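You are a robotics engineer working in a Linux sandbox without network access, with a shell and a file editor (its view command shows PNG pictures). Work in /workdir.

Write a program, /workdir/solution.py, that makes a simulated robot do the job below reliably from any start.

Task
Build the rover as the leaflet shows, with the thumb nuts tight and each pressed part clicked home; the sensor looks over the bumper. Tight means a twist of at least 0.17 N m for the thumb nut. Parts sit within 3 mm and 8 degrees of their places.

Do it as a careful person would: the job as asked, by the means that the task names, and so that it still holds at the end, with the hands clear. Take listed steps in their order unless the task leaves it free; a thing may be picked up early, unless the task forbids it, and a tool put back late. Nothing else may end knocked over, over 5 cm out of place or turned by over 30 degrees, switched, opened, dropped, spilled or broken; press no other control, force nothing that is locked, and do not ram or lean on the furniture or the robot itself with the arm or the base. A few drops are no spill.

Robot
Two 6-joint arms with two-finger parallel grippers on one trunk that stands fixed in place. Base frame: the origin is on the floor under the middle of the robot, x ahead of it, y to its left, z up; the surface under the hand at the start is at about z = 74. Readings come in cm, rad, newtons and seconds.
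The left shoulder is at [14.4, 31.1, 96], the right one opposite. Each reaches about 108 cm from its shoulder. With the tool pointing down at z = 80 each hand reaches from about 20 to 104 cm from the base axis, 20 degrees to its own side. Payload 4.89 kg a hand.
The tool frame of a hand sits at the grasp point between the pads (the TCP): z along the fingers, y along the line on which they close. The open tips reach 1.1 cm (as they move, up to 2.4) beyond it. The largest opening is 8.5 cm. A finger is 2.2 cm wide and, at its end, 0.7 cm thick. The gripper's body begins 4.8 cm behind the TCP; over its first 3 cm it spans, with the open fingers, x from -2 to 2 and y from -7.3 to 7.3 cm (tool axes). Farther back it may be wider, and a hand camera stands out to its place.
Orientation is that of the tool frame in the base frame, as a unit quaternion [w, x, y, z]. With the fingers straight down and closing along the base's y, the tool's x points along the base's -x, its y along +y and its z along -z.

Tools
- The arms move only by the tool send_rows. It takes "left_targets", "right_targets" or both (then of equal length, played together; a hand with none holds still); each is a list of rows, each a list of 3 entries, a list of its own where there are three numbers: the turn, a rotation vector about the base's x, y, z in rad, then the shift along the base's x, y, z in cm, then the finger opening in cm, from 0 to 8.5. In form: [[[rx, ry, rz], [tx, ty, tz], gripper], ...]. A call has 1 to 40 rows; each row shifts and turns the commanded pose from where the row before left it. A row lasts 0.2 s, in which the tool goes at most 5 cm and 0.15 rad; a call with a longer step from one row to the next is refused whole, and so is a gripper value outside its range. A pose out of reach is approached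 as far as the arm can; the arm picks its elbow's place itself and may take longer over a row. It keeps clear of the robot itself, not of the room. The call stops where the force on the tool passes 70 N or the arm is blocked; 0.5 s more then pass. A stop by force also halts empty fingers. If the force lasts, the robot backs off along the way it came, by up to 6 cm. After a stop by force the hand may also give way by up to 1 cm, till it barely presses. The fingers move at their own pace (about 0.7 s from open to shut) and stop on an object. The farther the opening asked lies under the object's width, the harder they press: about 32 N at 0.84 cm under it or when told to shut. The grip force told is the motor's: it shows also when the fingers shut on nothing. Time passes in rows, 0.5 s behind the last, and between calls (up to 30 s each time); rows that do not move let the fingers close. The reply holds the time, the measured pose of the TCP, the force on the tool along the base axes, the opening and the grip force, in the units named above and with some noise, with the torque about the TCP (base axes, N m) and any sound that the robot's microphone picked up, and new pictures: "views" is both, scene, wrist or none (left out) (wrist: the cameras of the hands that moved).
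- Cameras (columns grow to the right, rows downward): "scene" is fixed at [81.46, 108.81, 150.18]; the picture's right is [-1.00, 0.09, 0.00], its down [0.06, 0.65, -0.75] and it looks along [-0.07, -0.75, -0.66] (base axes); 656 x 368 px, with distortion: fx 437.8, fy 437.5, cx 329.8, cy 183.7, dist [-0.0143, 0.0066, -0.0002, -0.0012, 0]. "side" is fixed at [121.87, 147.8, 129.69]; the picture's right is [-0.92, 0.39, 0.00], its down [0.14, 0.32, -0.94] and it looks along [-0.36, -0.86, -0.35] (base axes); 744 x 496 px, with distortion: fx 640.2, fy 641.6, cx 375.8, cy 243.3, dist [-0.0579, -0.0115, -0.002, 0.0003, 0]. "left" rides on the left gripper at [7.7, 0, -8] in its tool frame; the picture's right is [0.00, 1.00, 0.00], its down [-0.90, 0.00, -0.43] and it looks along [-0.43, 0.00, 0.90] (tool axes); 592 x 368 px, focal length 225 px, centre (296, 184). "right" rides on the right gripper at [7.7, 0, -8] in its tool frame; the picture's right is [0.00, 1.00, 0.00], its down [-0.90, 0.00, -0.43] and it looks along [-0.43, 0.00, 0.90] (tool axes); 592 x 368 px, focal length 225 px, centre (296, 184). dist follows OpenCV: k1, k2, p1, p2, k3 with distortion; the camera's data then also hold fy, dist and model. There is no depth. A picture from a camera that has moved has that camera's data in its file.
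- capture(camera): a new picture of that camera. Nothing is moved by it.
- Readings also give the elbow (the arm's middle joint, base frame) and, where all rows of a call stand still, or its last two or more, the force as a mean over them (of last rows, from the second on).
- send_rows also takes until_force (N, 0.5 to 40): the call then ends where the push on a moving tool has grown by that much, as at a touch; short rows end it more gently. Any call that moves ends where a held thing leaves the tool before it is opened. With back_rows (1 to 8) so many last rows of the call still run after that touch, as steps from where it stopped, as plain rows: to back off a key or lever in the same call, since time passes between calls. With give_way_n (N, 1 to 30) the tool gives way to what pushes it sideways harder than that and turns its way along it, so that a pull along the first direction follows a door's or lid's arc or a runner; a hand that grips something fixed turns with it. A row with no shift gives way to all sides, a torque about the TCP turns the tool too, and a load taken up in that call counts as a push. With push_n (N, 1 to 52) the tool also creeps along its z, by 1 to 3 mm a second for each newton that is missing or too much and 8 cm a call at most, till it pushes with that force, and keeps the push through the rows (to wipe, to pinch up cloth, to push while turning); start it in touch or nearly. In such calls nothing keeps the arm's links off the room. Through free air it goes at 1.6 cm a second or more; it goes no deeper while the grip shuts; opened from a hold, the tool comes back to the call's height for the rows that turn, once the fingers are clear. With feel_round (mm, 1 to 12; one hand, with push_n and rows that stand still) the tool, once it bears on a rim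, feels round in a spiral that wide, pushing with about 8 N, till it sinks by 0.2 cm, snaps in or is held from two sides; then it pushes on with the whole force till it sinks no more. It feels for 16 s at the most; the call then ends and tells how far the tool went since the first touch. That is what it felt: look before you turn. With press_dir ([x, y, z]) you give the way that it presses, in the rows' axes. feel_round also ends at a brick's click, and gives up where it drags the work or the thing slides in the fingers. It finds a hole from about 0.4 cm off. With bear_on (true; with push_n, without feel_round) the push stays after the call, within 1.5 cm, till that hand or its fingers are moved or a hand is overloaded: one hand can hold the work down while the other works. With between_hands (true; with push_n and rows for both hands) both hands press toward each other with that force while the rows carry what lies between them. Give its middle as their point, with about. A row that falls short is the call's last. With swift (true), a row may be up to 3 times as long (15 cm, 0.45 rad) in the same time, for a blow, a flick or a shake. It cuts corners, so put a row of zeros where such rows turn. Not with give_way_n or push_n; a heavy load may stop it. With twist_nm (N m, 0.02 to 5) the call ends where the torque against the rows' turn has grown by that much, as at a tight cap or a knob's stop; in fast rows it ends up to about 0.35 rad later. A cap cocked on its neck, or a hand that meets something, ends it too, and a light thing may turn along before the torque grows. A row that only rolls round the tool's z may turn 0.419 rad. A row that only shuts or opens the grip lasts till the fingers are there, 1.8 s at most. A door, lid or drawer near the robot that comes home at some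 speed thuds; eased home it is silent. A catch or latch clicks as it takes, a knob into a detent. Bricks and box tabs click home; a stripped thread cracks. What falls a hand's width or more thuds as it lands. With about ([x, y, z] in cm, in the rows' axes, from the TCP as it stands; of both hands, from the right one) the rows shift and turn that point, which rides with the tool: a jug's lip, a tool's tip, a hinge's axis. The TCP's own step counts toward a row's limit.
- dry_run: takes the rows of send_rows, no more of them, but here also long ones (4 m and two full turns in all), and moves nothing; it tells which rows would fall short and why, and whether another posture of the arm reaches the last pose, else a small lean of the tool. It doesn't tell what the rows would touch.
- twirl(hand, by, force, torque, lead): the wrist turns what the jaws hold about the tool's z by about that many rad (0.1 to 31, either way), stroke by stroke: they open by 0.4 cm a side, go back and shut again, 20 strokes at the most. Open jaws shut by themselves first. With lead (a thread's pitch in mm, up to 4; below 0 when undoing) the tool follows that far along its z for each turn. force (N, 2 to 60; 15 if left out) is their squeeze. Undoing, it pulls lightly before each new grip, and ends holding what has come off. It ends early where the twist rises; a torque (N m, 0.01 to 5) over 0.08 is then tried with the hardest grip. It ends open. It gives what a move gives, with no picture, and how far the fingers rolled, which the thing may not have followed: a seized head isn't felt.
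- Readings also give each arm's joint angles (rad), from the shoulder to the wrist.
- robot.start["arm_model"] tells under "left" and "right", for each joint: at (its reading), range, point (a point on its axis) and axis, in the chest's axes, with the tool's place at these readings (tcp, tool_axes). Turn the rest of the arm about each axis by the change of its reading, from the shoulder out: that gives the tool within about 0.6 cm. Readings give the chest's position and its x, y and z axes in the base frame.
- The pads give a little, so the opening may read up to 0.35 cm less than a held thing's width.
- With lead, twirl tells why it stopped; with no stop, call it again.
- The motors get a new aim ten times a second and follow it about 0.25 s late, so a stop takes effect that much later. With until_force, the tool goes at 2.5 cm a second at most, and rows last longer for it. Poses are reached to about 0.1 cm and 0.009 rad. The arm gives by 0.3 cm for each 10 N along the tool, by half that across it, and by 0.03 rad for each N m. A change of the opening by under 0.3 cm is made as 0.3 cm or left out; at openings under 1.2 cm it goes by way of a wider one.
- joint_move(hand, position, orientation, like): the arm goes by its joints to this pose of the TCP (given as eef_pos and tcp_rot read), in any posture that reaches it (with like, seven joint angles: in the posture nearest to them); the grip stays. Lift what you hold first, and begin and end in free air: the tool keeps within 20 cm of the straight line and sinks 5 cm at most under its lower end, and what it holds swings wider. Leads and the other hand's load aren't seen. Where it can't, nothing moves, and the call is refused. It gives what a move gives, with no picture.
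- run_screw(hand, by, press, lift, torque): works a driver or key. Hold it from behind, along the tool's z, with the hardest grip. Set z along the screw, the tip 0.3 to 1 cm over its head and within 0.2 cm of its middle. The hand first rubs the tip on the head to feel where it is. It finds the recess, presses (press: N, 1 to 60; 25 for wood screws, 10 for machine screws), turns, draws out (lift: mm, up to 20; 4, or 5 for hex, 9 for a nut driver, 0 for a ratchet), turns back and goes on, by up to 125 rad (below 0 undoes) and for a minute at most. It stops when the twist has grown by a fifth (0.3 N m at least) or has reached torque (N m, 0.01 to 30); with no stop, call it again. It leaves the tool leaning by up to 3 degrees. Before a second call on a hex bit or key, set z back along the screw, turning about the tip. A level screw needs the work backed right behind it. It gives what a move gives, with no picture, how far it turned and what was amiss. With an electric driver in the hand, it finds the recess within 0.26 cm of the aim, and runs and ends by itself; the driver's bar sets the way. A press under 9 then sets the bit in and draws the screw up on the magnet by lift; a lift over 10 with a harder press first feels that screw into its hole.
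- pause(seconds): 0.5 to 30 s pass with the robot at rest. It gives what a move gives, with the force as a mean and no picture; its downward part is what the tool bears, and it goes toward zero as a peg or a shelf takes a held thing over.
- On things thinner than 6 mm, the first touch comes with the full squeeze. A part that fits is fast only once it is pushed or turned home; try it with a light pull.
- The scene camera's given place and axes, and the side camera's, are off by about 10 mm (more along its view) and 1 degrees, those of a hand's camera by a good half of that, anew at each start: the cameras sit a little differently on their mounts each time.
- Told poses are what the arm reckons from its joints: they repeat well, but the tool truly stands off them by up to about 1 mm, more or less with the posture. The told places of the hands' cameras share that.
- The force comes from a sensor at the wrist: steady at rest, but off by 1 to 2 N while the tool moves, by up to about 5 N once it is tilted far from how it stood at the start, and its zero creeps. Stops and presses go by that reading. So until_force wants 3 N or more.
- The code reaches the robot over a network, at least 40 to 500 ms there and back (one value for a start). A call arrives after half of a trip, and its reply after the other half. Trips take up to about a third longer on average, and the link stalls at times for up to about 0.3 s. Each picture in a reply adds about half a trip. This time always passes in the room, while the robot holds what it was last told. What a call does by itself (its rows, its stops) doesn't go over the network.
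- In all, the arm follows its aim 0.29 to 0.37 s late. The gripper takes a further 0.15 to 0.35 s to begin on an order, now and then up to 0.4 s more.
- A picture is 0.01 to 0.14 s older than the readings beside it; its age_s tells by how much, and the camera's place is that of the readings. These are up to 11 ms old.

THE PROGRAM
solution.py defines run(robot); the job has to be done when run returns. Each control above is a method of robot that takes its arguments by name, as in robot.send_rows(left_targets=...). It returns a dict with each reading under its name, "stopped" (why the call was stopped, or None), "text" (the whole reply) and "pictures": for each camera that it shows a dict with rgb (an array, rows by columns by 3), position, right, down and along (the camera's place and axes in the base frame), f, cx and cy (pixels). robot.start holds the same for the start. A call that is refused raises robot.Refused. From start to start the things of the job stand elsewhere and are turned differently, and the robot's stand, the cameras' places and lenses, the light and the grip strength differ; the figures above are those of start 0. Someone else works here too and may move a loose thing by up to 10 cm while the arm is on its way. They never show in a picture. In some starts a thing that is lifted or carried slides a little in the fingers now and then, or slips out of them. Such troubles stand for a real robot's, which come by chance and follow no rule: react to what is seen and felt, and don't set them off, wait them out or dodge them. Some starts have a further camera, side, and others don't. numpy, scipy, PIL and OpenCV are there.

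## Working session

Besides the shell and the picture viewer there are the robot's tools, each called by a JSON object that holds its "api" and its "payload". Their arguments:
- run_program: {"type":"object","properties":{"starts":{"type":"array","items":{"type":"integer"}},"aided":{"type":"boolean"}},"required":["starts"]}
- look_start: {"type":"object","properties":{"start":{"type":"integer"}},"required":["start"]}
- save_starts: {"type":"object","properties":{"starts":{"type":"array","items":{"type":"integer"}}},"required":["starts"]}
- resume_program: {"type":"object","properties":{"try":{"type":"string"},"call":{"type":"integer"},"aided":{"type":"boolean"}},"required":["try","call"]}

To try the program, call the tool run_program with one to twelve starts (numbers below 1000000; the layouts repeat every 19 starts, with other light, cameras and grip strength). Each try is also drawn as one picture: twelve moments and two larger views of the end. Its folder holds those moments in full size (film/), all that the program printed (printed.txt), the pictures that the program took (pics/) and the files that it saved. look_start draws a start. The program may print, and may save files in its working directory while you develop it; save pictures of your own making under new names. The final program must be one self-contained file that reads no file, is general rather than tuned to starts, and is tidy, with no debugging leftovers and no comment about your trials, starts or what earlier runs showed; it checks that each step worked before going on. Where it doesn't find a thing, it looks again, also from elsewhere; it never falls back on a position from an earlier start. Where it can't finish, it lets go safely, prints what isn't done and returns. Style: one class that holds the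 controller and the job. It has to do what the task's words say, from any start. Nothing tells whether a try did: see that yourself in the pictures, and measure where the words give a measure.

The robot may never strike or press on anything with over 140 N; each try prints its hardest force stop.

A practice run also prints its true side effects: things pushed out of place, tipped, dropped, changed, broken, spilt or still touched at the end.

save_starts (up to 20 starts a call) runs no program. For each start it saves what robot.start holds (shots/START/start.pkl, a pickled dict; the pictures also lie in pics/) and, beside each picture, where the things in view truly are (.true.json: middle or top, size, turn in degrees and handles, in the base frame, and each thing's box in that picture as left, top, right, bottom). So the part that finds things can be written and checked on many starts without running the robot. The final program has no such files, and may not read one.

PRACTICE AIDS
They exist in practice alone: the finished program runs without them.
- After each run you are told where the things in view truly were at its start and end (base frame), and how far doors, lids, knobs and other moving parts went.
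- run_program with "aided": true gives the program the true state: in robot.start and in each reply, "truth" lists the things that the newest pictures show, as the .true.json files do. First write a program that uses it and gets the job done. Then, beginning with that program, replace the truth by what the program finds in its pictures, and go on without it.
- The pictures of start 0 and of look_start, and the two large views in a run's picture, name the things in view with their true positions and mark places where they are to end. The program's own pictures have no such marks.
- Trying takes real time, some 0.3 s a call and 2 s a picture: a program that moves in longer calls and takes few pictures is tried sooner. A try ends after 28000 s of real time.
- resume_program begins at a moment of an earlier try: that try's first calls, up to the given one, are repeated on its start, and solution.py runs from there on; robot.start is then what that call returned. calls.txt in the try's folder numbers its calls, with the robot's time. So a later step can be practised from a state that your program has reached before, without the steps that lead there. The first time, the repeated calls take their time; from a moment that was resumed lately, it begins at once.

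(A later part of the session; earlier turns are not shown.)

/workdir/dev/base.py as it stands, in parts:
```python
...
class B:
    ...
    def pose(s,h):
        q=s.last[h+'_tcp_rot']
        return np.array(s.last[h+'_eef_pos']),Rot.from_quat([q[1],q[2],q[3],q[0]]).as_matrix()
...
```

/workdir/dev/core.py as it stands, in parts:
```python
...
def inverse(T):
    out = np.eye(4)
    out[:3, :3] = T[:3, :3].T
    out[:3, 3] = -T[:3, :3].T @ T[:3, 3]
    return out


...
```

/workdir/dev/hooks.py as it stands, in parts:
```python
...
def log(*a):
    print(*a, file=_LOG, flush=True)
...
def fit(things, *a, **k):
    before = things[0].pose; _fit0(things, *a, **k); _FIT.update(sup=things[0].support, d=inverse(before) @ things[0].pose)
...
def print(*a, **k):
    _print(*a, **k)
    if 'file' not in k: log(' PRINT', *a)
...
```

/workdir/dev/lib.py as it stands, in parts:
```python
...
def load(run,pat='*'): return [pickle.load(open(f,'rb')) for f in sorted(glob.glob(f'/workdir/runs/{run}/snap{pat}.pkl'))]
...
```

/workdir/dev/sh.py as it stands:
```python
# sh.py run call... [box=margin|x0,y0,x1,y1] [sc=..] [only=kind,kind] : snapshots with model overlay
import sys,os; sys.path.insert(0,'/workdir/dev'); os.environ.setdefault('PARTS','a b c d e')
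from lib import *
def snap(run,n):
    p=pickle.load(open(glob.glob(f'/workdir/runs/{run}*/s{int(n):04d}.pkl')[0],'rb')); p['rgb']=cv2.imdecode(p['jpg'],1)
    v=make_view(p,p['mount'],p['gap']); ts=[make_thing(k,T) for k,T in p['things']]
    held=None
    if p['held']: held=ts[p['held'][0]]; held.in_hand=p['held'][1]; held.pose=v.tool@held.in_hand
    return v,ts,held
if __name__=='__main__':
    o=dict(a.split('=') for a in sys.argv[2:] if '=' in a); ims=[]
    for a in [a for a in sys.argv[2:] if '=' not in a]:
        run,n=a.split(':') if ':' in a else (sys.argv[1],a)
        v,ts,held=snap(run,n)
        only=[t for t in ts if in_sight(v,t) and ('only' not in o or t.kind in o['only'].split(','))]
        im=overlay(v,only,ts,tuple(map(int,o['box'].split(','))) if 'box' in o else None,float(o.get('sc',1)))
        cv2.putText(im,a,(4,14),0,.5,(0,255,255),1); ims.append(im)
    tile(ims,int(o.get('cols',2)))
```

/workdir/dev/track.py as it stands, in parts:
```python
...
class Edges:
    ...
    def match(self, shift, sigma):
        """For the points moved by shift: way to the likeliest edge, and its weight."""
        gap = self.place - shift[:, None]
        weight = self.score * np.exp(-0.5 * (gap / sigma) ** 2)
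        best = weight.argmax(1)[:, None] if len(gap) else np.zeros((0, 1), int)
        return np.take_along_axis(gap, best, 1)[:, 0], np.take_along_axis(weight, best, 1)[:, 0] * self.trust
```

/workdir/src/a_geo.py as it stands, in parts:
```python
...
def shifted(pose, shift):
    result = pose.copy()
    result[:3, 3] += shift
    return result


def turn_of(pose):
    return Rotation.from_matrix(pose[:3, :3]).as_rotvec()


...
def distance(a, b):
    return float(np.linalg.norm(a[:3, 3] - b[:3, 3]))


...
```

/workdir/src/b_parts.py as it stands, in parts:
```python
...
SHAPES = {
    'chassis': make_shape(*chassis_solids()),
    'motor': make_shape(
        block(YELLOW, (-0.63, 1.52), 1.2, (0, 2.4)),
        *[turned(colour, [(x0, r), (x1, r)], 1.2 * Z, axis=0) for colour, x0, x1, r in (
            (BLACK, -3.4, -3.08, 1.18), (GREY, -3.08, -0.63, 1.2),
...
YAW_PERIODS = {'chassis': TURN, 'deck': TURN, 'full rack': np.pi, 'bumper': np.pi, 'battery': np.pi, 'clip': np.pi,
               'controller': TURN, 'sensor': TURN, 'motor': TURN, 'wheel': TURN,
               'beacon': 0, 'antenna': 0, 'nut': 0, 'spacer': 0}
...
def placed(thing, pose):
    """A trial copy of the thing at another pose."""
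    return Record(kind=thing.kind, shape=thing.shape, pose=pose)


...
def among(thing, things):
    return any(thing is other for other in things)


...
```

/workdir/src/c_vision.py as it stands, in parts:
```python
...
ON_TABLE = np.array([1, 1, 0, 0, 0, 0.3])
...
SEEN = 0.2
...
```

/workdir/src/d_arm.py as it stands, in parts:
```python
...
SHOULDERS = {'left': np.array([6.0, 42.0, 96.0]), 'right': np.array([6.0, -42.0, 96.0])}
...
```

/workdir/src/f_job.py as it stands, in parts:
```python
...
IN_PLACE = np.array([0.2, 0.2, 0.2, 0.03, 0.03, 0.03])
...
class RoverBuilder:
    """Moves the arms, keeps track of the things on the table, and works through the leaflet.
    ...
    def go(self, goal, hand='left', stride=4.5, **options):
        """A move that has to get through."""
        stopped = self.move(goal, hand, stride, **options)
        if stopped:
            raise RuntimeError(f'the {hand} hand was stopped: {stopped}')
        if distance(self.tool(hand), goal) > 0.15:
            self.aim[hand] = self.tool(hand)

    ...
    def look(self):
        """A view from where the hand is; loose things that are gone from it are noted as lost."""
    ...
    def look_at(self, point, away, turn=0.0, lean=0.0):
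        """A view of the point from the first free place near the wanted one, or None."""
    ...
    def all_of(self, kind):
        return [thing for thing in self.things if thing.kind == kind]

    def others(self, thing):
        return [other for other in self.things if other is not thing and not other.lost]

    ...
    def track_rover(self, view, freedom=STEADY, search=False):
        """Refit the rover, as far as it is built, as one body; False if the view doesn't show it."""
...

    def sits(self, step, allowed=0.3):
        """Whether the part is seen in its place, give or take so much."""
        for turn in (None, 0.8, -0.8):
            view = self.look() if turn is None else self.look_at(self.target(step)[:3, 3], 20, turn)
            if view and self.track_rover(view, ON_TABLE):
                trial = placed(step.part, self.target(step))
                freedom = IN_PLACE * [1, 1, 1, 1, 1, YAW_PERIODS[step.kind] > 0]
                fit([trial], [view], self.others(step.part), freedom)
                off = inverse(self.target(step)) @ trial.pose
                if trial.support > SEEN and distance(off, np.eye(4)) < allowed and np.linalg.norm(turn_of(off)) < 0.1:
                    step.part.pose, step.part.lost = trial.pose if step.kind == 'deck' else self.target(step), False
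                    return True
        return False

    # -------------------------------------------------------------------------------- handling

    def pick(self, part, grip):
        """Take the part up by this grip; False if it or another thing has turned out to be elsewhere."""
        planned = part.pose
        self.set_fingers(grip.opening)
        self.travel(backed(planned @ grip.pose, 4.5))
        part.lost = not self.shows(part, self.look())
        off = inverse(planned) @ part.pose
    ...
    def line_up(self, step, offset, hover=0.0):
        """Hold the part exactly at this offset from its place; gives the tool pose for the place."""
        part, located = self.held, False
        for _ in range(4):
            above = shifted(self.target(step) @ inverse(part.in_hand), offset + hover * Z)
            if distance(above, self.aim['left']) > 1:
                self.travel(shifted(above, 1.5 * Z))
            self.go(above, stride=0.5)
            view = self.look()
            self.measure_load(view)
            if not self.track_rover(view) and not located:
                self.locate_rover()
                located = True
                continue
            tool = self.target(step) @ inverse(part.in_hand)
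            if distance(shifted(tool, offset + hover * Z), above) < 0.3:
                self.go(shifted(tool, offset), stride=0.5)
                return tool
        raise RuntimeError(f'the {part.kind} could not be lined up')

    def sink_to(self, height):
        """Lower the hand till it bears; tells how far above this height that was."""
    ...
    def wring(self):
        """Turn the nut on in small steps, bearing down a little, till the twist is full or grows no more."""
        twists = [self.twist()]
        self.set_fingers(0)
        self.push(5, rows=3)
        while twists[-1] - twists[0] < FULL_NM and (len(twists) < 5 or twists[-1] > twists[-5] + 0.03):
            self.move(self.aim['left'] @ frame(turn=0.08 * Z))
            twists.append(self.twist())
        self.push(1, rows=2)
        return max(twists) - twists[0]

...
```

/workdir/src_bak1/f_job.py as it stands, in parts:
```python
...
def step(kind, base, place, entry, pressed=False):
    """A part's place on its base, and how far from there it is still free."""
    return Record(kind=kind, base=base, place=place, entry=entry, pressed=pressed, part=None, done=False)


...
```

View /tmp/a.png

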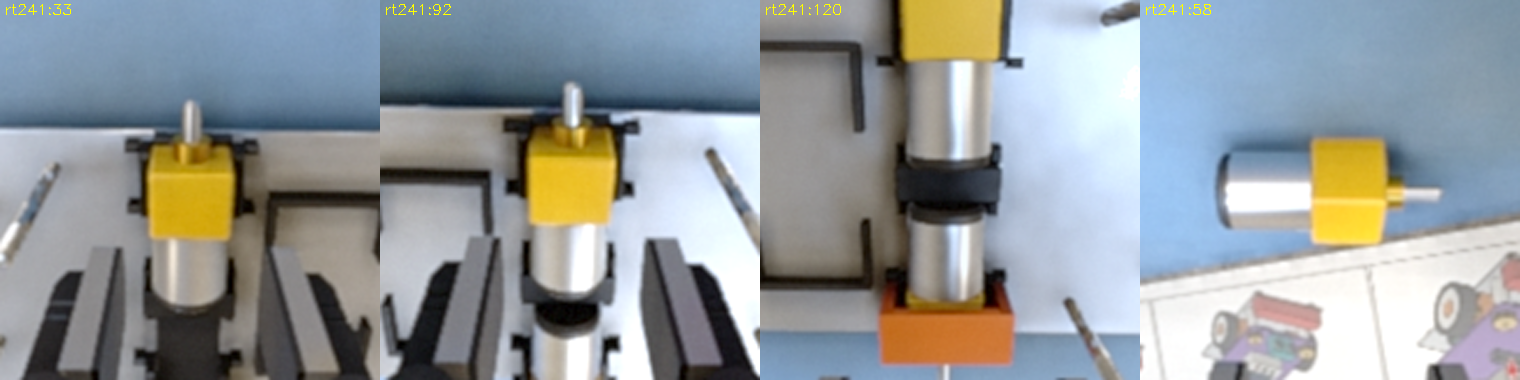

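```bash
cd /workdir && awk '/^== 04_wheel/,/^== 06_bumper/' runs/039_start237/log.txt | cut -c1-175 | grep -v -E 'send_ l n[0-9]+ \[[^]]*\]  -> [^S{]*$' | head -150
```

```text
== 04_wheel after call 213 cpu 102 wall 723
 pick wheel at [109.24  50.78  77.62] up1.00 w5.6 lean36 spare1.2 roll-0.9
  #218 look
 shows wheel True sup0.81 d [-0.06 -0.01 -0.  ] r[-0.   0.  -1.4]
  #220 t476.2 send_ l n8 [ 1.82  0.92 -2.85] {'until_force': 8} -> [108.13, 49.93, 79.23] F[ 0.1 -1.2  2.9] M[0.05 0.24 0.06] g6.89/0.0  
  #223 look
 load wheel d [-0.01  0.01 -0.04] r[ 0.   0.  -0.3]  
  #225 look
 load wheel d [ 0.02  0.   -0.02] r[ 0.   0.  -0.3]  
  #226 t488.1 send_ l n9 [ 0.02 -0.02 -4.21] {'until_force': 8} -> [87.81, 41.16, 79.1] F[ 0.5 -0.6  0.5] M[0.09 0.11 0.03] g5.59/40.6  
  #227 t490.9 send_ l n10 [ 0.  0. -1.] {'until_force': 3.5} -> [87.8, 41.15, 78.44] F[ 0.3 -0.2  2.3] M[0.06 0.1  0.03] g5.59/40.7  STOP : the force on the tool changed by as
 SETDOWN wheel [88.98 40.5  76.8 ] lost False lean 30
 pick wheel at [88.98 40.5  76.8 ] up1.00 w5.6 lean0 spare9.5 roll0.7
  #232 look
 shows wheel True sup0.80 d [ 0.1  -0.06  0.  ] r[ 0.  -0.   0.3]
  #234 t504.7 send_ l n7 [-0.   0.  -3.5] {'until_force': 8} -> [88.84, 40.66, 77.84] F[0.3 0.  1.1] M[0.01 0.05 0.02] g6.96/0.0  
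  #241 look
 load wheel d [-0.08 -0.   -0.  ] r[0.  0.1 0.2]  
 track True sup0.55 d [-0.04 -0.02  0.  ] r[-0.  -0.  -0.1] 
  #243 t524.3 send_ l n20 [1.8  0.77 0.05] {'until_force': 8} -> [76.75, 24.53, 77.82] F[-0.1  0.1  0.6] M[-0.02  0.05  0.03] g5.52/40.9  
  #246 look
 track True sup0.56 d [-1.24  0.08  0.  ] r[0.  0.  0.6] 
  #248 look
 track True sup0.60 d [-0.04 -0.01 -0.  ] r[ 0.   0.  -0.1] 
  #250 look
 track True sup0.66 d [ 0.02 -0.02 -0.  ] r[ 0.  -0.  -0.1] 
 SITS wheel False sup0.19 d [-0.13 -0.17 -0.03] r[ 0.   0.8 -0.9] fast False
 PRINT Setback: the wheel does not sit in its place.
  #252 t539.7 send_ l n6 [0.02 0.02 5.01] {'until_force': 15} -> [78.93, 23.39, 92.88] F[ 0.1 -0.4  0.2] M[0.07 0.03 0.02] g6.91/0.1  
  #255 look
 track True sup0.64 d [ 0.01  0.01 -0.  ] r[ 0. -0. -0.] 
  #256 look
 track True sup0.64 d [-0.01 -0.02 -0.  ] r[ 0. -0.  0.] 
  #258 look
 track True sup0.61 d [-0.03  0.04 -0.  ] r[ 0. -0.  0.] 
  #260 look
 track True sup0.66 d [ 0.03 -0.05  0.  ] r[ 0.  -0.  -0.1] 
 SITS wheel True sup0.23 d [-0.11 -0.19 -0.04] r[-0.   1.  -0.5] fast False
  #263 t557.1 send_ l n10 [ 0.  0. -2.] {'until_force': 5} -> [80.38, 26.25, 80.82] F[ 0.4 -0.4  2.7] M[0.09 0.11 0.02] g8.16/0.3  STOP  the force on the tool changed by as mu
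 PRINT Setback: the wheel did not come fast.
  #266 t563.3 send_ l n6 [-0.01  0.01  5.  ] {'until_force': 15} -> [80.4, 26.21, 87.98] F[0.6 0.  0.2] M[0.02 0.09 0.02] g8.52/0.1  
  #269 look
 track True sup0.65 d [ 0.    0.04 -0.  ] r[ 0. -0.  0.] 
  #270 look
 track True sup0.66 d [-0.    0.01 -0.  ] r[ 0. -0.  0.] 
  #272 look
 track True sup0.65 d [ 0.   -0.01 -0.  ] r[ 0. -0.  0.] 
  #274 look
 track True sup0.66 d [ 0.   -0.02 -0.  ] r[ 0. -0. -0.] 
 SITS wheel True sup0.22 d [-0.14 -0.26 -0.06] r[-0.   0.6 -0.9] fast False
  #277 t580.9 send_ l n10 [ 0.  0. -2.] {'until_force': 5} -> [80.42, 26.3, 80.8] F[ 0.5 -0.1  2.2] M[0.01 0.11 0.02] g8.16/0.3  STOP  the force on the tool changed by as much
 PRINT Setback: the wheel did not come fast.
  #280 t587.1 send_ l n6 [ 0.01 -0.01  5.01] {'until_force': 15} -> [80.39, 26.18, 87.93] F[0.7 0.2 0.9] M[-0.03  0.1   0.02] g8.52/0.1  
  #283 look
 track True sup0.65 d [ 0.01  0.01 -0.  ] r[ 0. -0.  0.] 
  #284 look
 track True sup0.64 d [-0. -0. -0.] r[ 0. -0.  0.] 
  #286 look
 track True sup0.65 d [-0.    0.05 -0.  ] r[ 0. -0.  0.] 
  #288 look
 track True sup0.67 d [-0.02 -0.07  0.  ] r[-0.  -0.  -0.1] 
 SITS wheel False sup0.19 d [-0.1  -0.27 -0.07] r[-0.   0.6 -0.9] fast False
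 LOST wheel [77.97 24.98 76.85]
  #291 look
  #293 look
  #295 look
 STRAY wheel near [77.96 24.98 75.  ] views3 [76.84 24.74 76.8 ] up1.00 low-0.00 like0.79
  #298 look
  #302 look
  #306 look
 STRAY wheel near [76.84 24.74 76.8 ] views3 [76.84 24.73 76.8 ] up1.00 low0.00 like0.79
 FOUND wheel [76.84 24.73 76.8 ] up[ 0. -0.  1.] like0.79 
 pick wheel at [76.85 24.73 76.8 ] up1.00 w5.6 lean0 spare19.7 roll-0.5
  #310 look
 shows wheel True sup0.65 d [-0.02 -0.    0.  ] r[ 0.  -0.   0.4]
  #312 t667.3 send_ l n7 [-0.  -0.  -3.5] {'until_force': 8} -> [76.84, 24.65, 77.84] F[-0.2 -0.7  0.9] M[ 0.11 -0.04  0.03] g6.91/0.0  
  #317 look
 load wheel d [0.04 0.   0.01] r[-0.   0.1  0.2]  
 track True sup0.52 d [-0.04  0.03 -0.  ] r[ 0. -0. -0.] 
  #319 t681.9 send_ l n19 [ 1.65  0.84 -0.  ] {'until_force': 8} -> [78.14, 24.86, 77.88] F[-2.5 -1.5  1. ] M[0.08 0.03 0.06] g5.52/40.7  
  #322 look
 track True sup0.61 d [-0.17  0.04  0.  ] r[-0.   0.   0.1] 
 SITS wheel True sup0.66 d [ 0.02  0.02 -0.03] r[ 0.2 -1.1  0. ] fast False
  #327 t696.6 send_ l n11 [-0.14 -0.07 -1.99] {'until_force': 5} -> [80.65, 26.24, 78.97] F[ 0.9 -0.6  0.8] M[0.1  0.12 0.05] g8.11/0.1  
  #328 t702.6 send_ l n1 [0. 0. 0.]  -> [80.68, 26.24, 79.11] F[ 1.2 -0.2  2.9] M[0.08 0.15 0.04] g7.39/40.9 {'heard': 'snap'} 
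  #331 look
 track True sup0.61 d [-0.01 -0.01 -0.  ] r[ 0.  -0.  -0.2] 
 SITS wheel True sup0.54 d [ 0.04 -0.01  0.11] r[-0.2  0.2 -0. ] fast True
== 05_wheel after call 331 cpu 158 wall 1248
 pick wheel at [112.51  55.3   77.62] up1.00 w5.6 lean45 spare0.7 roll-0.9
  #336 look
 shows wheel True sup0.68 d [0.06 0.01 0.  ] r[-0.  0.  1.]
  #338 t720.6 send_ l n8 [ 2.4   0.58 -2.48] {'until_force': 8} -> [111.03, 54.62, 78.86] F[-0.1 -1.1  3.4] M[0.07 0.34 0.09] g6.96/0.0  
  #341 look
 load wheel d [-0.    0.   -0.03] r[-0.  -0.   0.1]  
  #343 look
 load wheel d [ 0.01  0.01 -0.02] r[-0.  -0.   0.3]  
  #344 t732.0 send_ l n9 [ 0.02 -0.   -4.21] {'until_force': 8} -> [87.61, 43.44, 79.11] F[ 0.5 -0.4  1.7] M[0.08 0.21 0.03] g5.57/40.4  
  #345 t735.0 send_ l n10 [ 0.  0. -1.] {'until_force': 3.5} -> [87.6, 43.44, 78.37] F[ 0.6 -0.6  2.2] M[0.09 0.07 0.06] g5.57/41.1  STOP : the force on the tool changed by as
 SETDOWN wheel [88.97 43.43 76.8 ] lost False lean 30
 pick wheel at [88.97 43.43 76.8 ] up1.00 w5.6 lean0 spare9.6 roll0.2
  #350 look
 shows wheel True sup0.76 d [-0.08  0.13  0.  ] r[-0.   0.  -0.2]
  #352 t745.9 send_ l n7 [-0.  -0.  -3.5] {'until_force': 8} -> [88.85, 43.53, 77.92] F[ 0.6 -0.5  1.3] M[0.09 0.1  0.04] g6.96/0.1  
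  #357 look
 load wheel d [ 0.01  0.   -0.02] r[-0.   0.   0.2]  
 track True sup0.63 d [ 0.03  0.02 -0.  ] r[ 0. -0.  0.] 
  #359 t761.3 send_ l n19 [-1.65 -0.84  0.  ] {'until_force': 8} -> [90.71, 31.55, 77.96] F[ 2.5  1.  -0.1] M[0.05 0.   0.05] g5.52/40.0  
  #362 look
 track True sup0.62 d [ 0.21 -0.02 -0.  ] r[ 0.  -0.   0.4] 
 SITS wheel True sup0.76 d [ 0.1   0.05 -0.01] r[ 0.1 -0.   0. ] fast False
  #365 t774.2 send_ l n10 [ 0.  0. -2.] {'until_force': 5} -> [88.13, 30.31, 79.01] F[ 0.4 -0.6  0.6] M[0.12 0.05 0.04] g8.11/0.0  
  #366 t780.2 send_ l n1 [0. 0. 0.]  -> [88.13, 30.3, 79.17] F[-0.7 -1.2  3.8] M[0.14 0.1  0.04] g7.37/40.6 {'heard': 'snap'} 
  #369 look
 track True sup0.55 d [-0.04 -0.02  0.  ] r[ 0. -0.  0.] 
 SITS wheel True sup0.61 d [0.05 0.07 0.11] r[ 0.   0.5 -0.3] fast True
== 06_bumper after call 369 cpu 163 wall 1409
```

```bash
cd /workdir && awk '/#232 look/,/#251/' runs/039_start237/log.txt | cut -c1-175; awk '/#310 look/,/#323/' runs/039_start237/log.txt | cut -c1-175; python3 dev/sh.py 039_start237 241 246 317 322 only=wheel,motor,clip,chassis sc=1.3
```

```text
  #232 look
 shows wheel True sup0.80 d [ 0.1  -0.06  0.  ] r[ 0.  -0.   0.3]
  #233 t501.4 send_ l n1 [-0.05  0.1  -1.  ]  -> [88.83, 40.67, 81.44] F[ 0.4 -0.3  0.9] M[0.04 0.05 0.03] g6.96/0.1  
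  #234 t504.7 send_ l n7 [-0.   0.  -3.5] {'until_force': 8} -> [88.84, 40.66, 77.84] F[0.3 0.  1.1] M[0.01 0.05 0.02] g6.96/0.0  
  #235 t506.4 send_ l n1 [0. 0. 0.]  -> [88.84, 40.66, 77.82] F[0.7 0.2 0.7] M[-0.03  0.09  0.03] g5.52/40.6  
  #236 t508.0 send_ l n3 [0. 0. 3.]  -> [88.81, 40.63, 80.82] F[ 1.1 -0.2 -0.4] M[0.06 0.16 0.01] g5.52/41.3  
  #237 t509.8 send_ l n3 [0.  0.  6.1]  -> [88.82, 40.66, 86.96] F[1.  0.1 0.3] M[0.02 0.14 0.02] g5.52/41.1  
  #238 t512.6 send_ l n9 [-13.76 -16.94   0.  ]  -> [75.03, 23.67, 86.95] F[1.  0.3 0.4] M[-0.04  0.16  0.03] g5.52/41.2  
  #239 t513.9 send_ l n2 [ 0.    0.   -3.63]  -> [75.05, 23.71, 83.32] F[ 0.6 -0.9  0.9] M[0.15 0.09 0.02] g5.52/41.0  
  #240 t515.5 send_ l n3 [ 0.   0.  -1.5]  -> [75.07, 23.69, 81.82] F[ 0.4 -0.9  1. ] M[0.14 0.04 0.01] g5.52/40.8  
  #241 look
 load wheel d [-0.08 -0.   -0.  ] r[0.  0.1 0.2]  
 track True sup0.55 d [-0.04 -0.02  0.  ] r[-0.  -0.  -0.1] 
  #242 t519.3 send_ l n9 [-0.05  0.01 -4.  ]  -> [74.97, 23.73, 77.82] F[ 0.5 -0.3  0.3] M[0.06 0.07 0.03] g5.52/40.9  
  #243 t524.3 send_ l n20 [1.8  0.77 0.05] {'until_force': 8} -> [76.75, 24.53, 77.82] F[-0.1  0.1  0.6] M[-0.02  0.05  0.03] g5.52/40.9  
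  #244 t525.9 send_ l n1 [0. 0. 0.]  -> [76.75, 24.51, 77.82] F[ 0.3 -0.1  1. ] M[0.01 0.05 0.03] g6.31/0.0  
  #245 t527.4 send_ l n3 [-0.04 -0.01  4.45]  -> [76.74, 24.53, 82.29] F[0.5 0.1 0.5] M[0.01 0.07 0.01] g6.31/0.0  
  #246 look
 track True sup0.56 d [-1.24  0.08  0.  ] r[0.  0.  0.6] 
  #247 t529.8 send_ l n2 [2.79 1.42 5.65]  -> [79.52, 25.93, 87.94] F[ 0.6 -0.2  0.2] M[0.05 0.09 0.  ] g6.31/0.0  
  #248 look
 track True sup0.60 d [-0.04 -0.01 -0.  ] r[ 0.   0.  -0.1] 
  #249 t534.3 send_ l n12 [-0.57 -2.52 -0.  ]  -> [78.95, 23.42, 87.89] F[-0.2  0.3  0.4] M[-0.04 -0.01  0.03] g6.31/0.1  
  #250 look
 track True sup0.66 d [ 0.02 -0.02 -0.  ] r[ 0.  -0.  -0.1] 
 SITS wheel False sup0.19 d [-0.13 -0.17 -0.03] r[ 0.   0.8 -0.9] fast False
 PRINT Setback: the wheel does not sit in its place.
  #251 t536.8 send_ l n1 [0. 0. 0.]  -> [78.95, 23.43, 87.9] F[0.1 0.2 0.5] M[-0.03  0.02  0.03] g6.91/0.1  
  #310 look
 shows wheel True sup0.65 d [-0.02 -0.    0.  ] r[ 0.  -0.   0.4]
  #311 t665.0 send_ l n1 [ 0.02  0.01 -1.  ]  -> [76.84, 24.66, 81.35] F[0.4 0.2 1. ] M[0.   0.05 0.03] g6.91/0.1  
  #312 t667.3 send_ l n7 [-0.  -0.  -3.5] {'until_force': 8} -> [76.84, 24.65, 77.84] F[-0.2 -0.7  0.9] M[ 0.11 -0.04  0.03] g6.91/0.0  
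  #313 t669.1 send_ l n1 [0. 0. 0.]  -> [76.84, 24.65, 77.83] F[ 0.1 -0.8  0.9] M[0.12 0.   0.03] g5.52/40.5  
  #314 t670.6 send_ l n3 [0. 0. 3.]  -> [76.84, 24.67, 80.8] F[ 1.  -0.3  0.5] M[0.07 0.14 0.04] g5.52/40.6  
  #315 t672.0 send_ l n2 [-0.47 -0.54  2.48]  -> [76.37, 24.13, 83.35] F[ 0.8  0.  -0.1] M[0.01 0.11 0.02] g5.52/41.0  
  #316 t673.6 send_ l n3 [ 0.   0.  -1.5]  -> [76.42, 24.12, 81.83] F[0.  0.  0.4] M[0.01 0.01 0.05] g5.52/41.3  
  #317 look
 load wheel d [0.04 0.   0.01] r[-0.   0.1  0.2]  
 track True sup0.52 d [-0.04  0.03 -0.  ] r[ 0. -0. -0.] 
  #318 t677.1 send_ l n8 [ 0.08  0.01 -3.99]  -> [76.48, 24.13, 77.86] F[ 1.1 -0.6  1.1] M[0.11 0.16 0.05] g5.52/40.8  
  #319 t681.9 send_ l n19 [ 1.65  0.84 -0.  ] {'until_force': 8} -> [78.14, 24.86, 77.88] F[-2.5 -1.5  1. ] M[0.08 0.03 0.06] g5.52/40.7  
  #320 t683.4 send_ l n1 [0. 0. 0.]  -> [78.23, 24.89, 77.82] F[-0.2 -0.3  0.9] M[ 0.06 -0.04  0.04] g6.31/0.0  
  #321 t685.0 send_ l n3 [ 0.1  -0.21  4.43]  -> [78.23, 24.64, 82.29] F[0.5 0.1 0.6] M[0.   0.08 0.03] g6.31/0.1  
  #322 look
 track True sup0.61 d [-0.17  0.04  0.  ] r[-0.   0.   0.1] 
 SITS wheel True sup0.66 d [ 0.02  0.02 -0.03] r[ 0.2 -1.1  0. ] fast False
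  #323 t687.5 send_ l n1 [0. 0. 0.]  -> [78.26, 24.65, 82.28] F[0.6 0.  0.4] M[0.01 0.1  0.02] g8.11/0.0  
```

View /tmp/a.png

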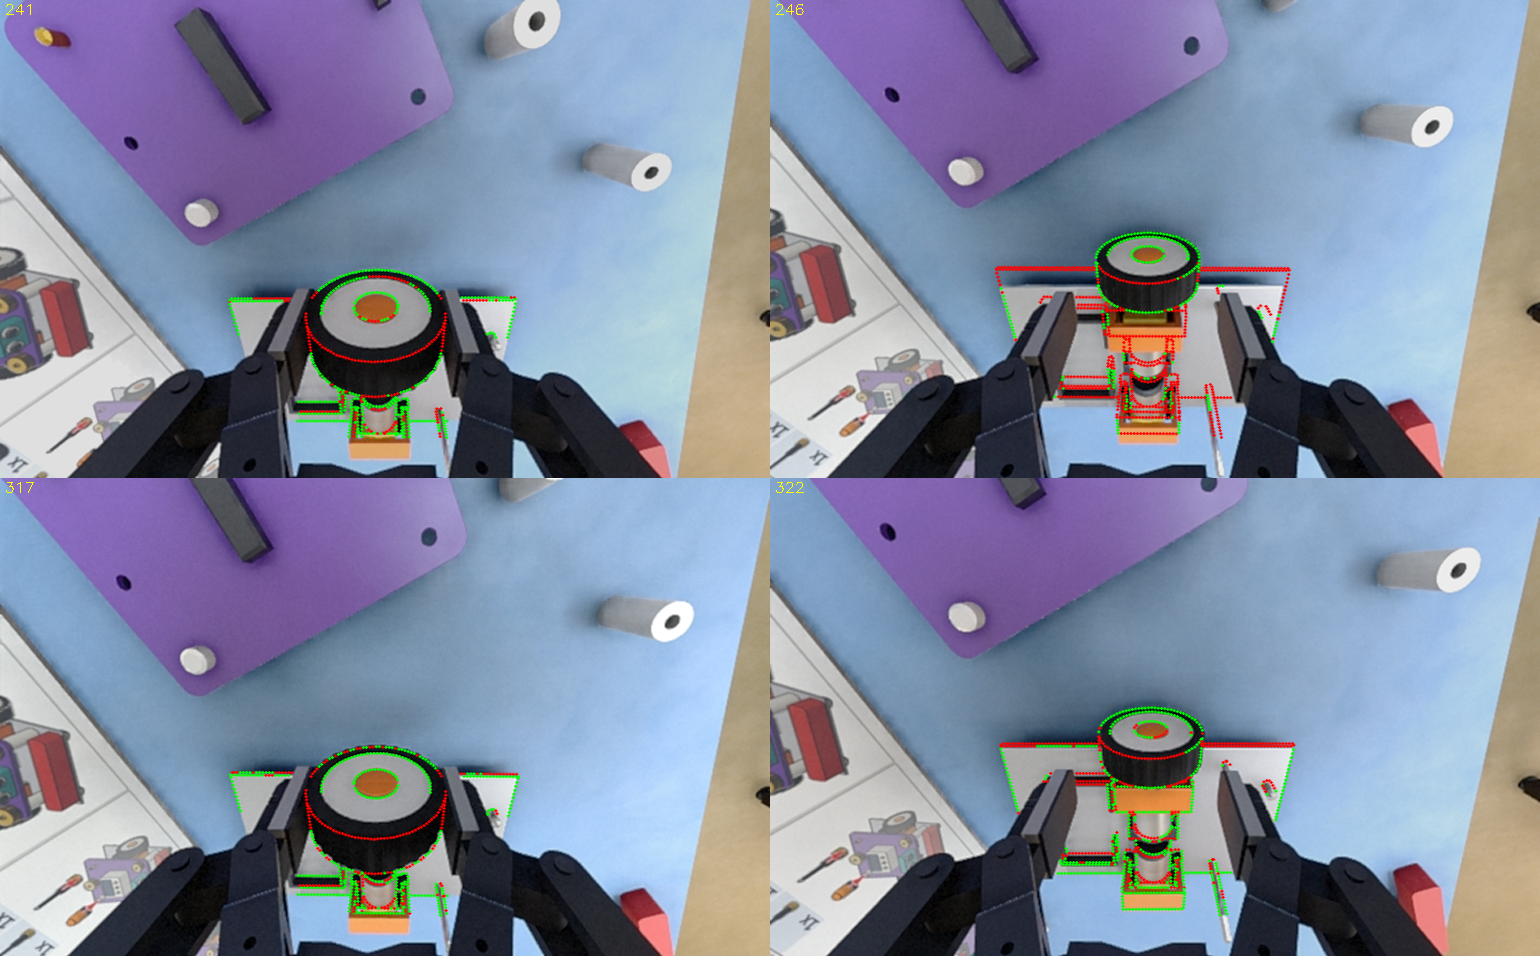

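```bash
cd /workdir && grep -n "^SEEN\|SEEN *=" src/*.py; python3 - <<'E'
import re,glob,collections,numpy as np
d=collections.defaultdict(list)
for f in sorted(glob.glob('runs/03[0359]_start*/log.txt')):
    for l in open(f):
        m=re.match(r' SITS (\w+) (\w+) sup([\d.]+)',l)
        if m: d[m[1],m[2]].append((float(m[3]),f[5:17]))
for k in sorted(d):
    v=sorted(d[k]); print(k,len(v),[x[0] for x in v[:8]],'med',v[len(v)//2][0], v[0][1] if k[1]=='True' else [x[1] for x in v])
E
cat runs/03[0359]_start*/printed.txt | sort | uniq -c | sort -rn; sed -n '/^def fit/,/^def [a-eg-z]/p' src/c_vision.py
```

```text
src/c_vision.py:230:SEEN = 0.2
('antenna', 'True') 48 [0.29, 0.34, 0.35, 0.4, 0.41, 0.42, 0.43, 0.43] med 0.53 035_start226
('battery', 'True') 48 [0.28, 0.49, 0.57, 0.58, 0.58, 0.58, 0.59, 0.59] med 0.65 039_start241
('beacon', 'True') 48 [0.47, 0.5, 0.53, 0.55, 0.55, 0.56, 0.56, 0.57] med 0.63 035_start226
('bumper', 'True') 49 [0.55, 0.61, 0.65, 0.65, 0.66, 0.66, 0.67, 0.67] med 0.72 035_start226
('clip', 'False') 1 [0.09] med 0.09 ['039_start237']
('clip', 'True') 96 [0.48, 0.53, 0.55, 0.55, 0.56, 0.56, 0.56, 0.57] med 0.67 035_start226
('controller', 'True') 48 [0.55, 0.68, 0.68, 0.7, 0.72, 0.72, 0.73, 0.73] med 0.81 035_start226
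('deck', 'False') 1 [0.11] med 0.11 ['039_start247']
('deck', 'True') 48 [0.44, 0.55, 0.56, 0.56, 0.57, 0.58, 0.59, 0.59] med 0.64 035_start226
('motor', 'True') 96 [0.36, 0.44, 0.47, 0.49, 0.5, 0.51, 0.51, 0.51] med 0.65 033_start219
('nut', 'False') 3 [0.05, 0.14, 0.17] med 0.14 ['033_start220', '033_start219', '033_start219']
('nut', 'True') 288 [0.21, 0.23, 0.23, 0.23, 0.23, 0.23, 0.24, 0.24] med 0.47 033_start223
('sensor', 'True') 48 [0.32, 0.36, 0.37, 0.37, 0.39, 0.39, 0.4, 0.4] med 0.49 033_start219
('spacer', 'True') 144 [0.42, 0.42, 0.44, 0.44, 0.45, 0.45, 0.45, 0.46] med 0.58 033_start219
('wheel', 'False') 2 [0.19, 0.19] med 0.19 ['039_start237', '039_start237']
('wheel', 'True') 194 [0.22, 0.23, 0.25, 0.32, 0.34, 0.35, 0.35, 0.36] med 0.57 039_start237
     48 The rover is built.
      9 Setback: the motor slipped out of the fingers.
      7 Setback: the nut slipped out of the fingers.
      3 Setback: the fingers missed the nut.
      3 Setback: the deck slipped out of the fingers.
      3 Setback: the battery slipped out of the fingers.
      2 Setback: the wheel did not come fast.
      2 Setback: the sensor slipped out of the fingers.
      2 Setback: the controller slipped out of the fingers.
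      1 Setback: the wheel does not sit in its place.
      1 Setback: the nut is fast, but not seen in its place.
      1 Setback: the nut does not sit in its place.
      1 Setback: the clip slipped out of the fingers.
      1 Setback: the bumper slipped out of the fingers.
def fit(things, views, others, freedom, blurs=(3, 1.5, 0.8), axes=None, calibrate=False):
    """Move the things till their edges lie on those in the views, and note each one's support.

    freedom tells how far they may be off along and about the axes (the base's if left out),
    blurs how far in pixels in each round. With calibrate the camera's mount is fitted too.
    """
    origins = [frame(apply(thing.pose, thing.shape.middle)) if axes is None else axes for thing in things]
    stiffness = (np.r_[np.tile(freedom, len(things)), calibrate * np.repeat([0.7, 0.02], 3)] + 1e-6) ** -2
    total = np.zeros(len(stiffness))
    for blur in blurs:
        gathered = [gather_edges(thing, views, others, origin, blur) for thing, origin in zip(things, origins)]
        step = np.zeros(len(stiffness))
        for _ in range(5):
            matrix, pull = np.diag(stiffness), -stiffness * (total + step)
            for k, (thing, edges) in enumerate(zip(things, gathered)):
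                thing.support = thing.evidence = 0.0
                if edges is not None:
                    own = np.r_[6 * k:6 * k + 6, -6:0]
                    gaps = edges.place - (edges.gradient @ step[own])[:, None]
                    weights = edges.score * np.exp(-0.5 * (gaps / blur) ** 2)
                    best = np.arange(len(gaps)), weights.argmax(1)
                    weighted = edges.gradient.T * (weights[best] * edges.trust)
                    matrix[np.ix_(own, own)] += weighted @ edges.gradient
                    pull[own] += weighted @ gaps[best]
                    thing.support = np.average(weights[best], weights=edges.trust)
                    thing.evidence = max((weights[best] - SEEN) @ edges.trust, 0)
            step += np.linalg.solve(matrix, pull)
        total += step
        steps = [frame(*twist) for twist in step.reshape(-1, 2, 3)]
        for k, thing in enumerate(things):
            thing.pose = origins[k] @ steps[k] @ inverse(origins[k]) @ thing.pose
            origins[k] = origins[k] @ steps[k]
        for view in views if calibrate else ():
            view.pose = view.pose @ steps[-1]


# ------------------------------------------------------------------------------------ finding by colours

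# For each kind: its most telling colour, and that colour's height and area.
SIGNS = {
    'chassis': (BLACK, 2.0, 45), 'deck': (PURPLE, 2.0, 170), 'full rack': (WOOD, 0.6, 60), 'bumper': (RED, 1.5, 30),
    'battery': (GREEN, 1.5, 18), 'controller': (GREY, 1.5, 22), 'sensor': (TEAL, 1.8, 10), 'motor': (YELLOW, 1.5, 7),
    'beacon': (ORANGE, 2.3, 5), 'clip': (ORANGE, 2.5, 10), 'antenna': (BLACK, 3.5, 4), 'nut': (BRASS, 0.9, 5),
    'spacer': (GREY, 2.0, 5), 'wheel': (BLACK, 2.8, 16)}
ON_TABLE = np.array([1, 1, 0, 0, 0, 0.3])
ANYHOW = np.array([1, 1, 1, 0.3, 0.3, 0.3])
# The likeness by which a thing is found beyond doubt, is taken if nothing better turns up, and is worth a closer look.
LIKELY, POSSIBLE, FAINT = 0.52, 0.3, 0.2
# The least support by which a thing is still seen.
SEEN = 0.2


def pixel_box(view, thing, margin=0):
```

```bash
cd /workdir && python3 - <<'E'
s=open('src/f_job.py').read()
old=s[s.index('    def sits(self'):s.index('    # -------------------------------------------------------------------------------- handling')]
new='''    def sits(self, step, allowed=0.3):
        """Whether the part is seen in its place, give or take so much, and not better where it was let go."""
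        part, freedom = step.part, IN_PLACE * [1, 1, 1, 1, 1, YAW_PERIODS[step.kind] > 0]
        for turn in (None, 0.8, -0.8):
            view = self.look() if turn is None else self.look_at(self.target(step)[:3, 3], 20, turn)
            if view and self.track_rover(view, ON_TABLE):
                target = self.target(step)
                seated, left = placed(part, target), placed(part, part.pose)
                fit([seated, left], [view], self.others(part), freedom)
                least = max(SEEN, left.support - 0.2) if distance(left.pose, target) > allowed else SEEN
                if (seated.support > least and distance(seated.pose, target) < allowed
                        and np.linalg.norm(turn_of(inverse(target) @ seated.pose)) < 0.1):
                    part.pose, part.lost = seated.pose if step.kind == 'deck' else target, False
                    return True
        return False

'''
s=s.replace(old,new)
s=s.replace('''            if distance(shifted(tool, offset + hover * Z), above) < 0.3:
                self.go(shifted(tool, offset), stride=0.5)
                return tool
''','''            if distance(shifted(tool, offset + hover * Z), above) < 0.3:
                self.go(shifted(tool, offset), stride=0.5)
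                if distance(self.aim['left'], shifted(tool, offset)) > 0:
                    self.go(shifted(tool, offset), stride=0.5)
                return tool
''')
s=s.replace('''"""Turn the nut on in small steps, bearing down a little, till the twist is full or grows no more."""''','''"""Turn the nut on, bearing down a little, till the twist is full or grows no more; gives the most it was."""''')
open('src/f_job.py','w').write(s)
E
cat dev/lib.py | head -40; nproc
```

```text
import glob,pickle,sys,time,json,os
def src(*names): return ''.join(open(f).read() for n in names for f in sorted(glob.glob(f'/workdir/src/{n}*.py')))
exec(compile(src(*os.environ.get('PARTS','a b c d e').split()),'src','exec'))
np.set_printoptions(precision=3,suppress=True,linewidth=170)
def load(run,pat='*'): return [pickle.load(open(f,'rb')) for f in sorted(glob.glob(f'/workdir/runs/{run}/snap{pat}.pkl'))]
def overlay(view,things,others=(),box=None,sc=3,gamma=.75):
    es=[e for e in (expected_edges(view,t,list(things)+list(others)) for t in things) if len(e.points)]
    if box is None: box=(0,0,*view.size)
    elif isinstance(box,int):
        p=es[0].pixels; lo=np.maximum(p.min(0)-box,0).astype(int); hi=(p.max(0)+box).astype(int); box=(*lo,*hi)
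    im=np.clip(view.rgb[box[1]:box[3],box[0]:box[2],::-1],0,255); im=(255*(im/255)**gamma).astype(np.uint8)
    if sc>20: sc=sc/max(im.shape[:2])
    im=cv2.resize(im,None,fx=sc,fy=sc,interpolation=cv2.INTER_CUBIC)
    for e in es:
        search_edges(e,2); w=(e.score*np.exp(-.5*(e.place/.8)**2)).max(1)
        for p,k in zip(e.pixels,w):
            cv2.circle(im,tuple((((p-box[:2]+.5)*sc-.5)*16).astype(int)),14,(0,255,0) if k>.2 else (0,0,255),-1,cv2.LINE_AA,4)
    return im
def tile(ims,cols,path='/tmp/a.png'):
    h=max(i.shape[0] for i in ims); w=max(i.shape[1] for i in ims)
    ims=[cv2.copyMakeBorder(i,0,h-i.shape[0],0,w-i.shape[1],0) for i in ims]
    while len(ims)%cols: ims.append(np.zeros_like(ims[0]))
    cv2.imwrite(path,np.vstack([np.hstack(ims[i:i+cols]) for i in range(0,len(ims),cols)]))
KIND={'rover chassis':'chassis','gear motor':'motor','rover battery':'battery','spacer':'spacer','rover deck':'deck','motor clip':'clip','rover wheel':'wheel','bumper':'bumper','thumb nut':'nut'}
def true_things(truth):
    out=[]
    for t in truth:
        k=KIND[t['name']]; x,y,z=t['centre']; yaw=np.radians(t['yaw']); z0=t['foot_top_z'][0]
        T=upright(x,y,z0,yaw)
        if k=='chassis': T=T@frame((0,-.35,0))
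        if k=='wheel': T=upright(x,y,z,yaw+np.pi/2)
        out.append(make_thing(k,T))
    return out
2
```

```bash
cd /workdir && cat > dev/t_sits.py <<'E'
import sys,os,re; sys.path.insert(0,'/workdir/dev'); os.environ['PARTS']='a b c d f'
from lib import *
import lib
from sh import snap
rec=[]
f0=lib.fit
def f(things,*a,**k):
    f0(things,*a,**k); rec[:]=things
lib.fit=f
for run in sorted(glob.glob(f'/workdir/runs/{sys.argv[1]}*')):
    name=os.path.basename(run); bad=0; n_all=0; worst=-1
    for l in open(run+'/log.txt'):
        if l.startswith('== '): tag=l.split()[1]
        m=re.match(r'  #(\d+) look',l)
        if m: n=m[1]
        m=re.match(r' SITS (\w+) (\w+) sup([\d.]+).*fast (\w+)',l)
        if not m: continue
        d,_=pickle.load(open(f'{run}/state_{tag}.pkl','rb')); b=RoverBuilder.__new__(RoverBuilder); vars(b).update(d)
        v,ts,held=snap(name,n); step=b.steps[0]
        loose=[p for p in b.all_of(step.kind) if not among(p,b.rover)]
        step.part=min(loose,key=lambda p:np.linalg.norm(p.pose[:3,3]-SHOULDERS['left']))
        for t,s in zip(b.things,ts): t.pose=s.pose; t.shape=SHAPES[t.kind]
        b.look=lambda:v; b.look_at=lambda *a:None
        allowed=0.3 if m[4]=='True' else {'nut':.78,'wheel':.45}.get(step.kind,.3)
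        r=b.sits(step,allowed); n_all+=1
        if len(rec)==2:
            gap=rec[1].support-rec[0].support; far=distance(rec[1].pose,b.target(step))
            if r and far>allowed: worst=max(worst,gap)
            if str(r)!=m[2] or not r: print(name,tag,n,'was',m[2],'now',r,f'seated {rec[0].support:.2f} left {rec[1].support:.2f} at {far:.2f}')
    print(name,n_all,f'worst gap {worst:.2f}',flush=True)
E
(python3 dev/t_sits.py 039 > /tmp/s39.txt 2>&1 &) ; python3 dev/t_sits.py 033 > /tmp/s33.txt 2>&1; sleep 5; cat /tmp/s39.txt /tmp/s33.txt
```

```text
039_start236 24 worst gap -1.00
039_start237 02_clip 112 was False now False seated 0.09 left 0.01 at 9.55
039_start237 04_wheel 250 was False now False seated 0.19 left 0.73 at 1.17
039_start237 04_wheel 260 was True now False seated 0.23 left 0.72 at 1.17
039_start237 04_wheel 288 was False now False seated 0.19 left 0.18 at 0.29
039_start237 29 worst gap -1.00
039_start238 24 worst gap -1.00
039_start239 24 worst gap -1.00
039_start240 24 worst gap -1.00
039_start241 24 worst gap -1.00
039_start242 24 worst gap -1.00
039_start243 24 worst gap -1.00
039_start244 24 worst gap -1.00
039_start245 24 worst gap -1.00
039_start246 24 worst gap -1.00
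039_start247 11_deck 343 was False now False seated 0.11 left 0.14 at 9.15
039_start247 25 worst gap -1.00
033_start212 24 worst gap -1.00
033_start213 24 worst gap -1.00
033_start214 24 worst gap -1.00
033_start215 24 worst gap -1.00
033_start216 24 worst gap -1.00
033_start217 24 worst gap -1.00
033_start218 24 worst gap -1.00
033_start219 14_nut 410 was False now True seated 0.55 left 0.52 at 0.35
033_start219 14_nut 434 was False now True seated 0.51 left 0.51 at 0.08
033_start219 26 worst gap -1.00
033_start220 13_nut 357 was False now False seated 0.05 left 0.08 at 11.86
033_start220 25 worst gap -1.00
033_start221 24 worst gap -1.00
033_start222 24 worst gap -1.00
033_start223 24 worst gap -1.00
```

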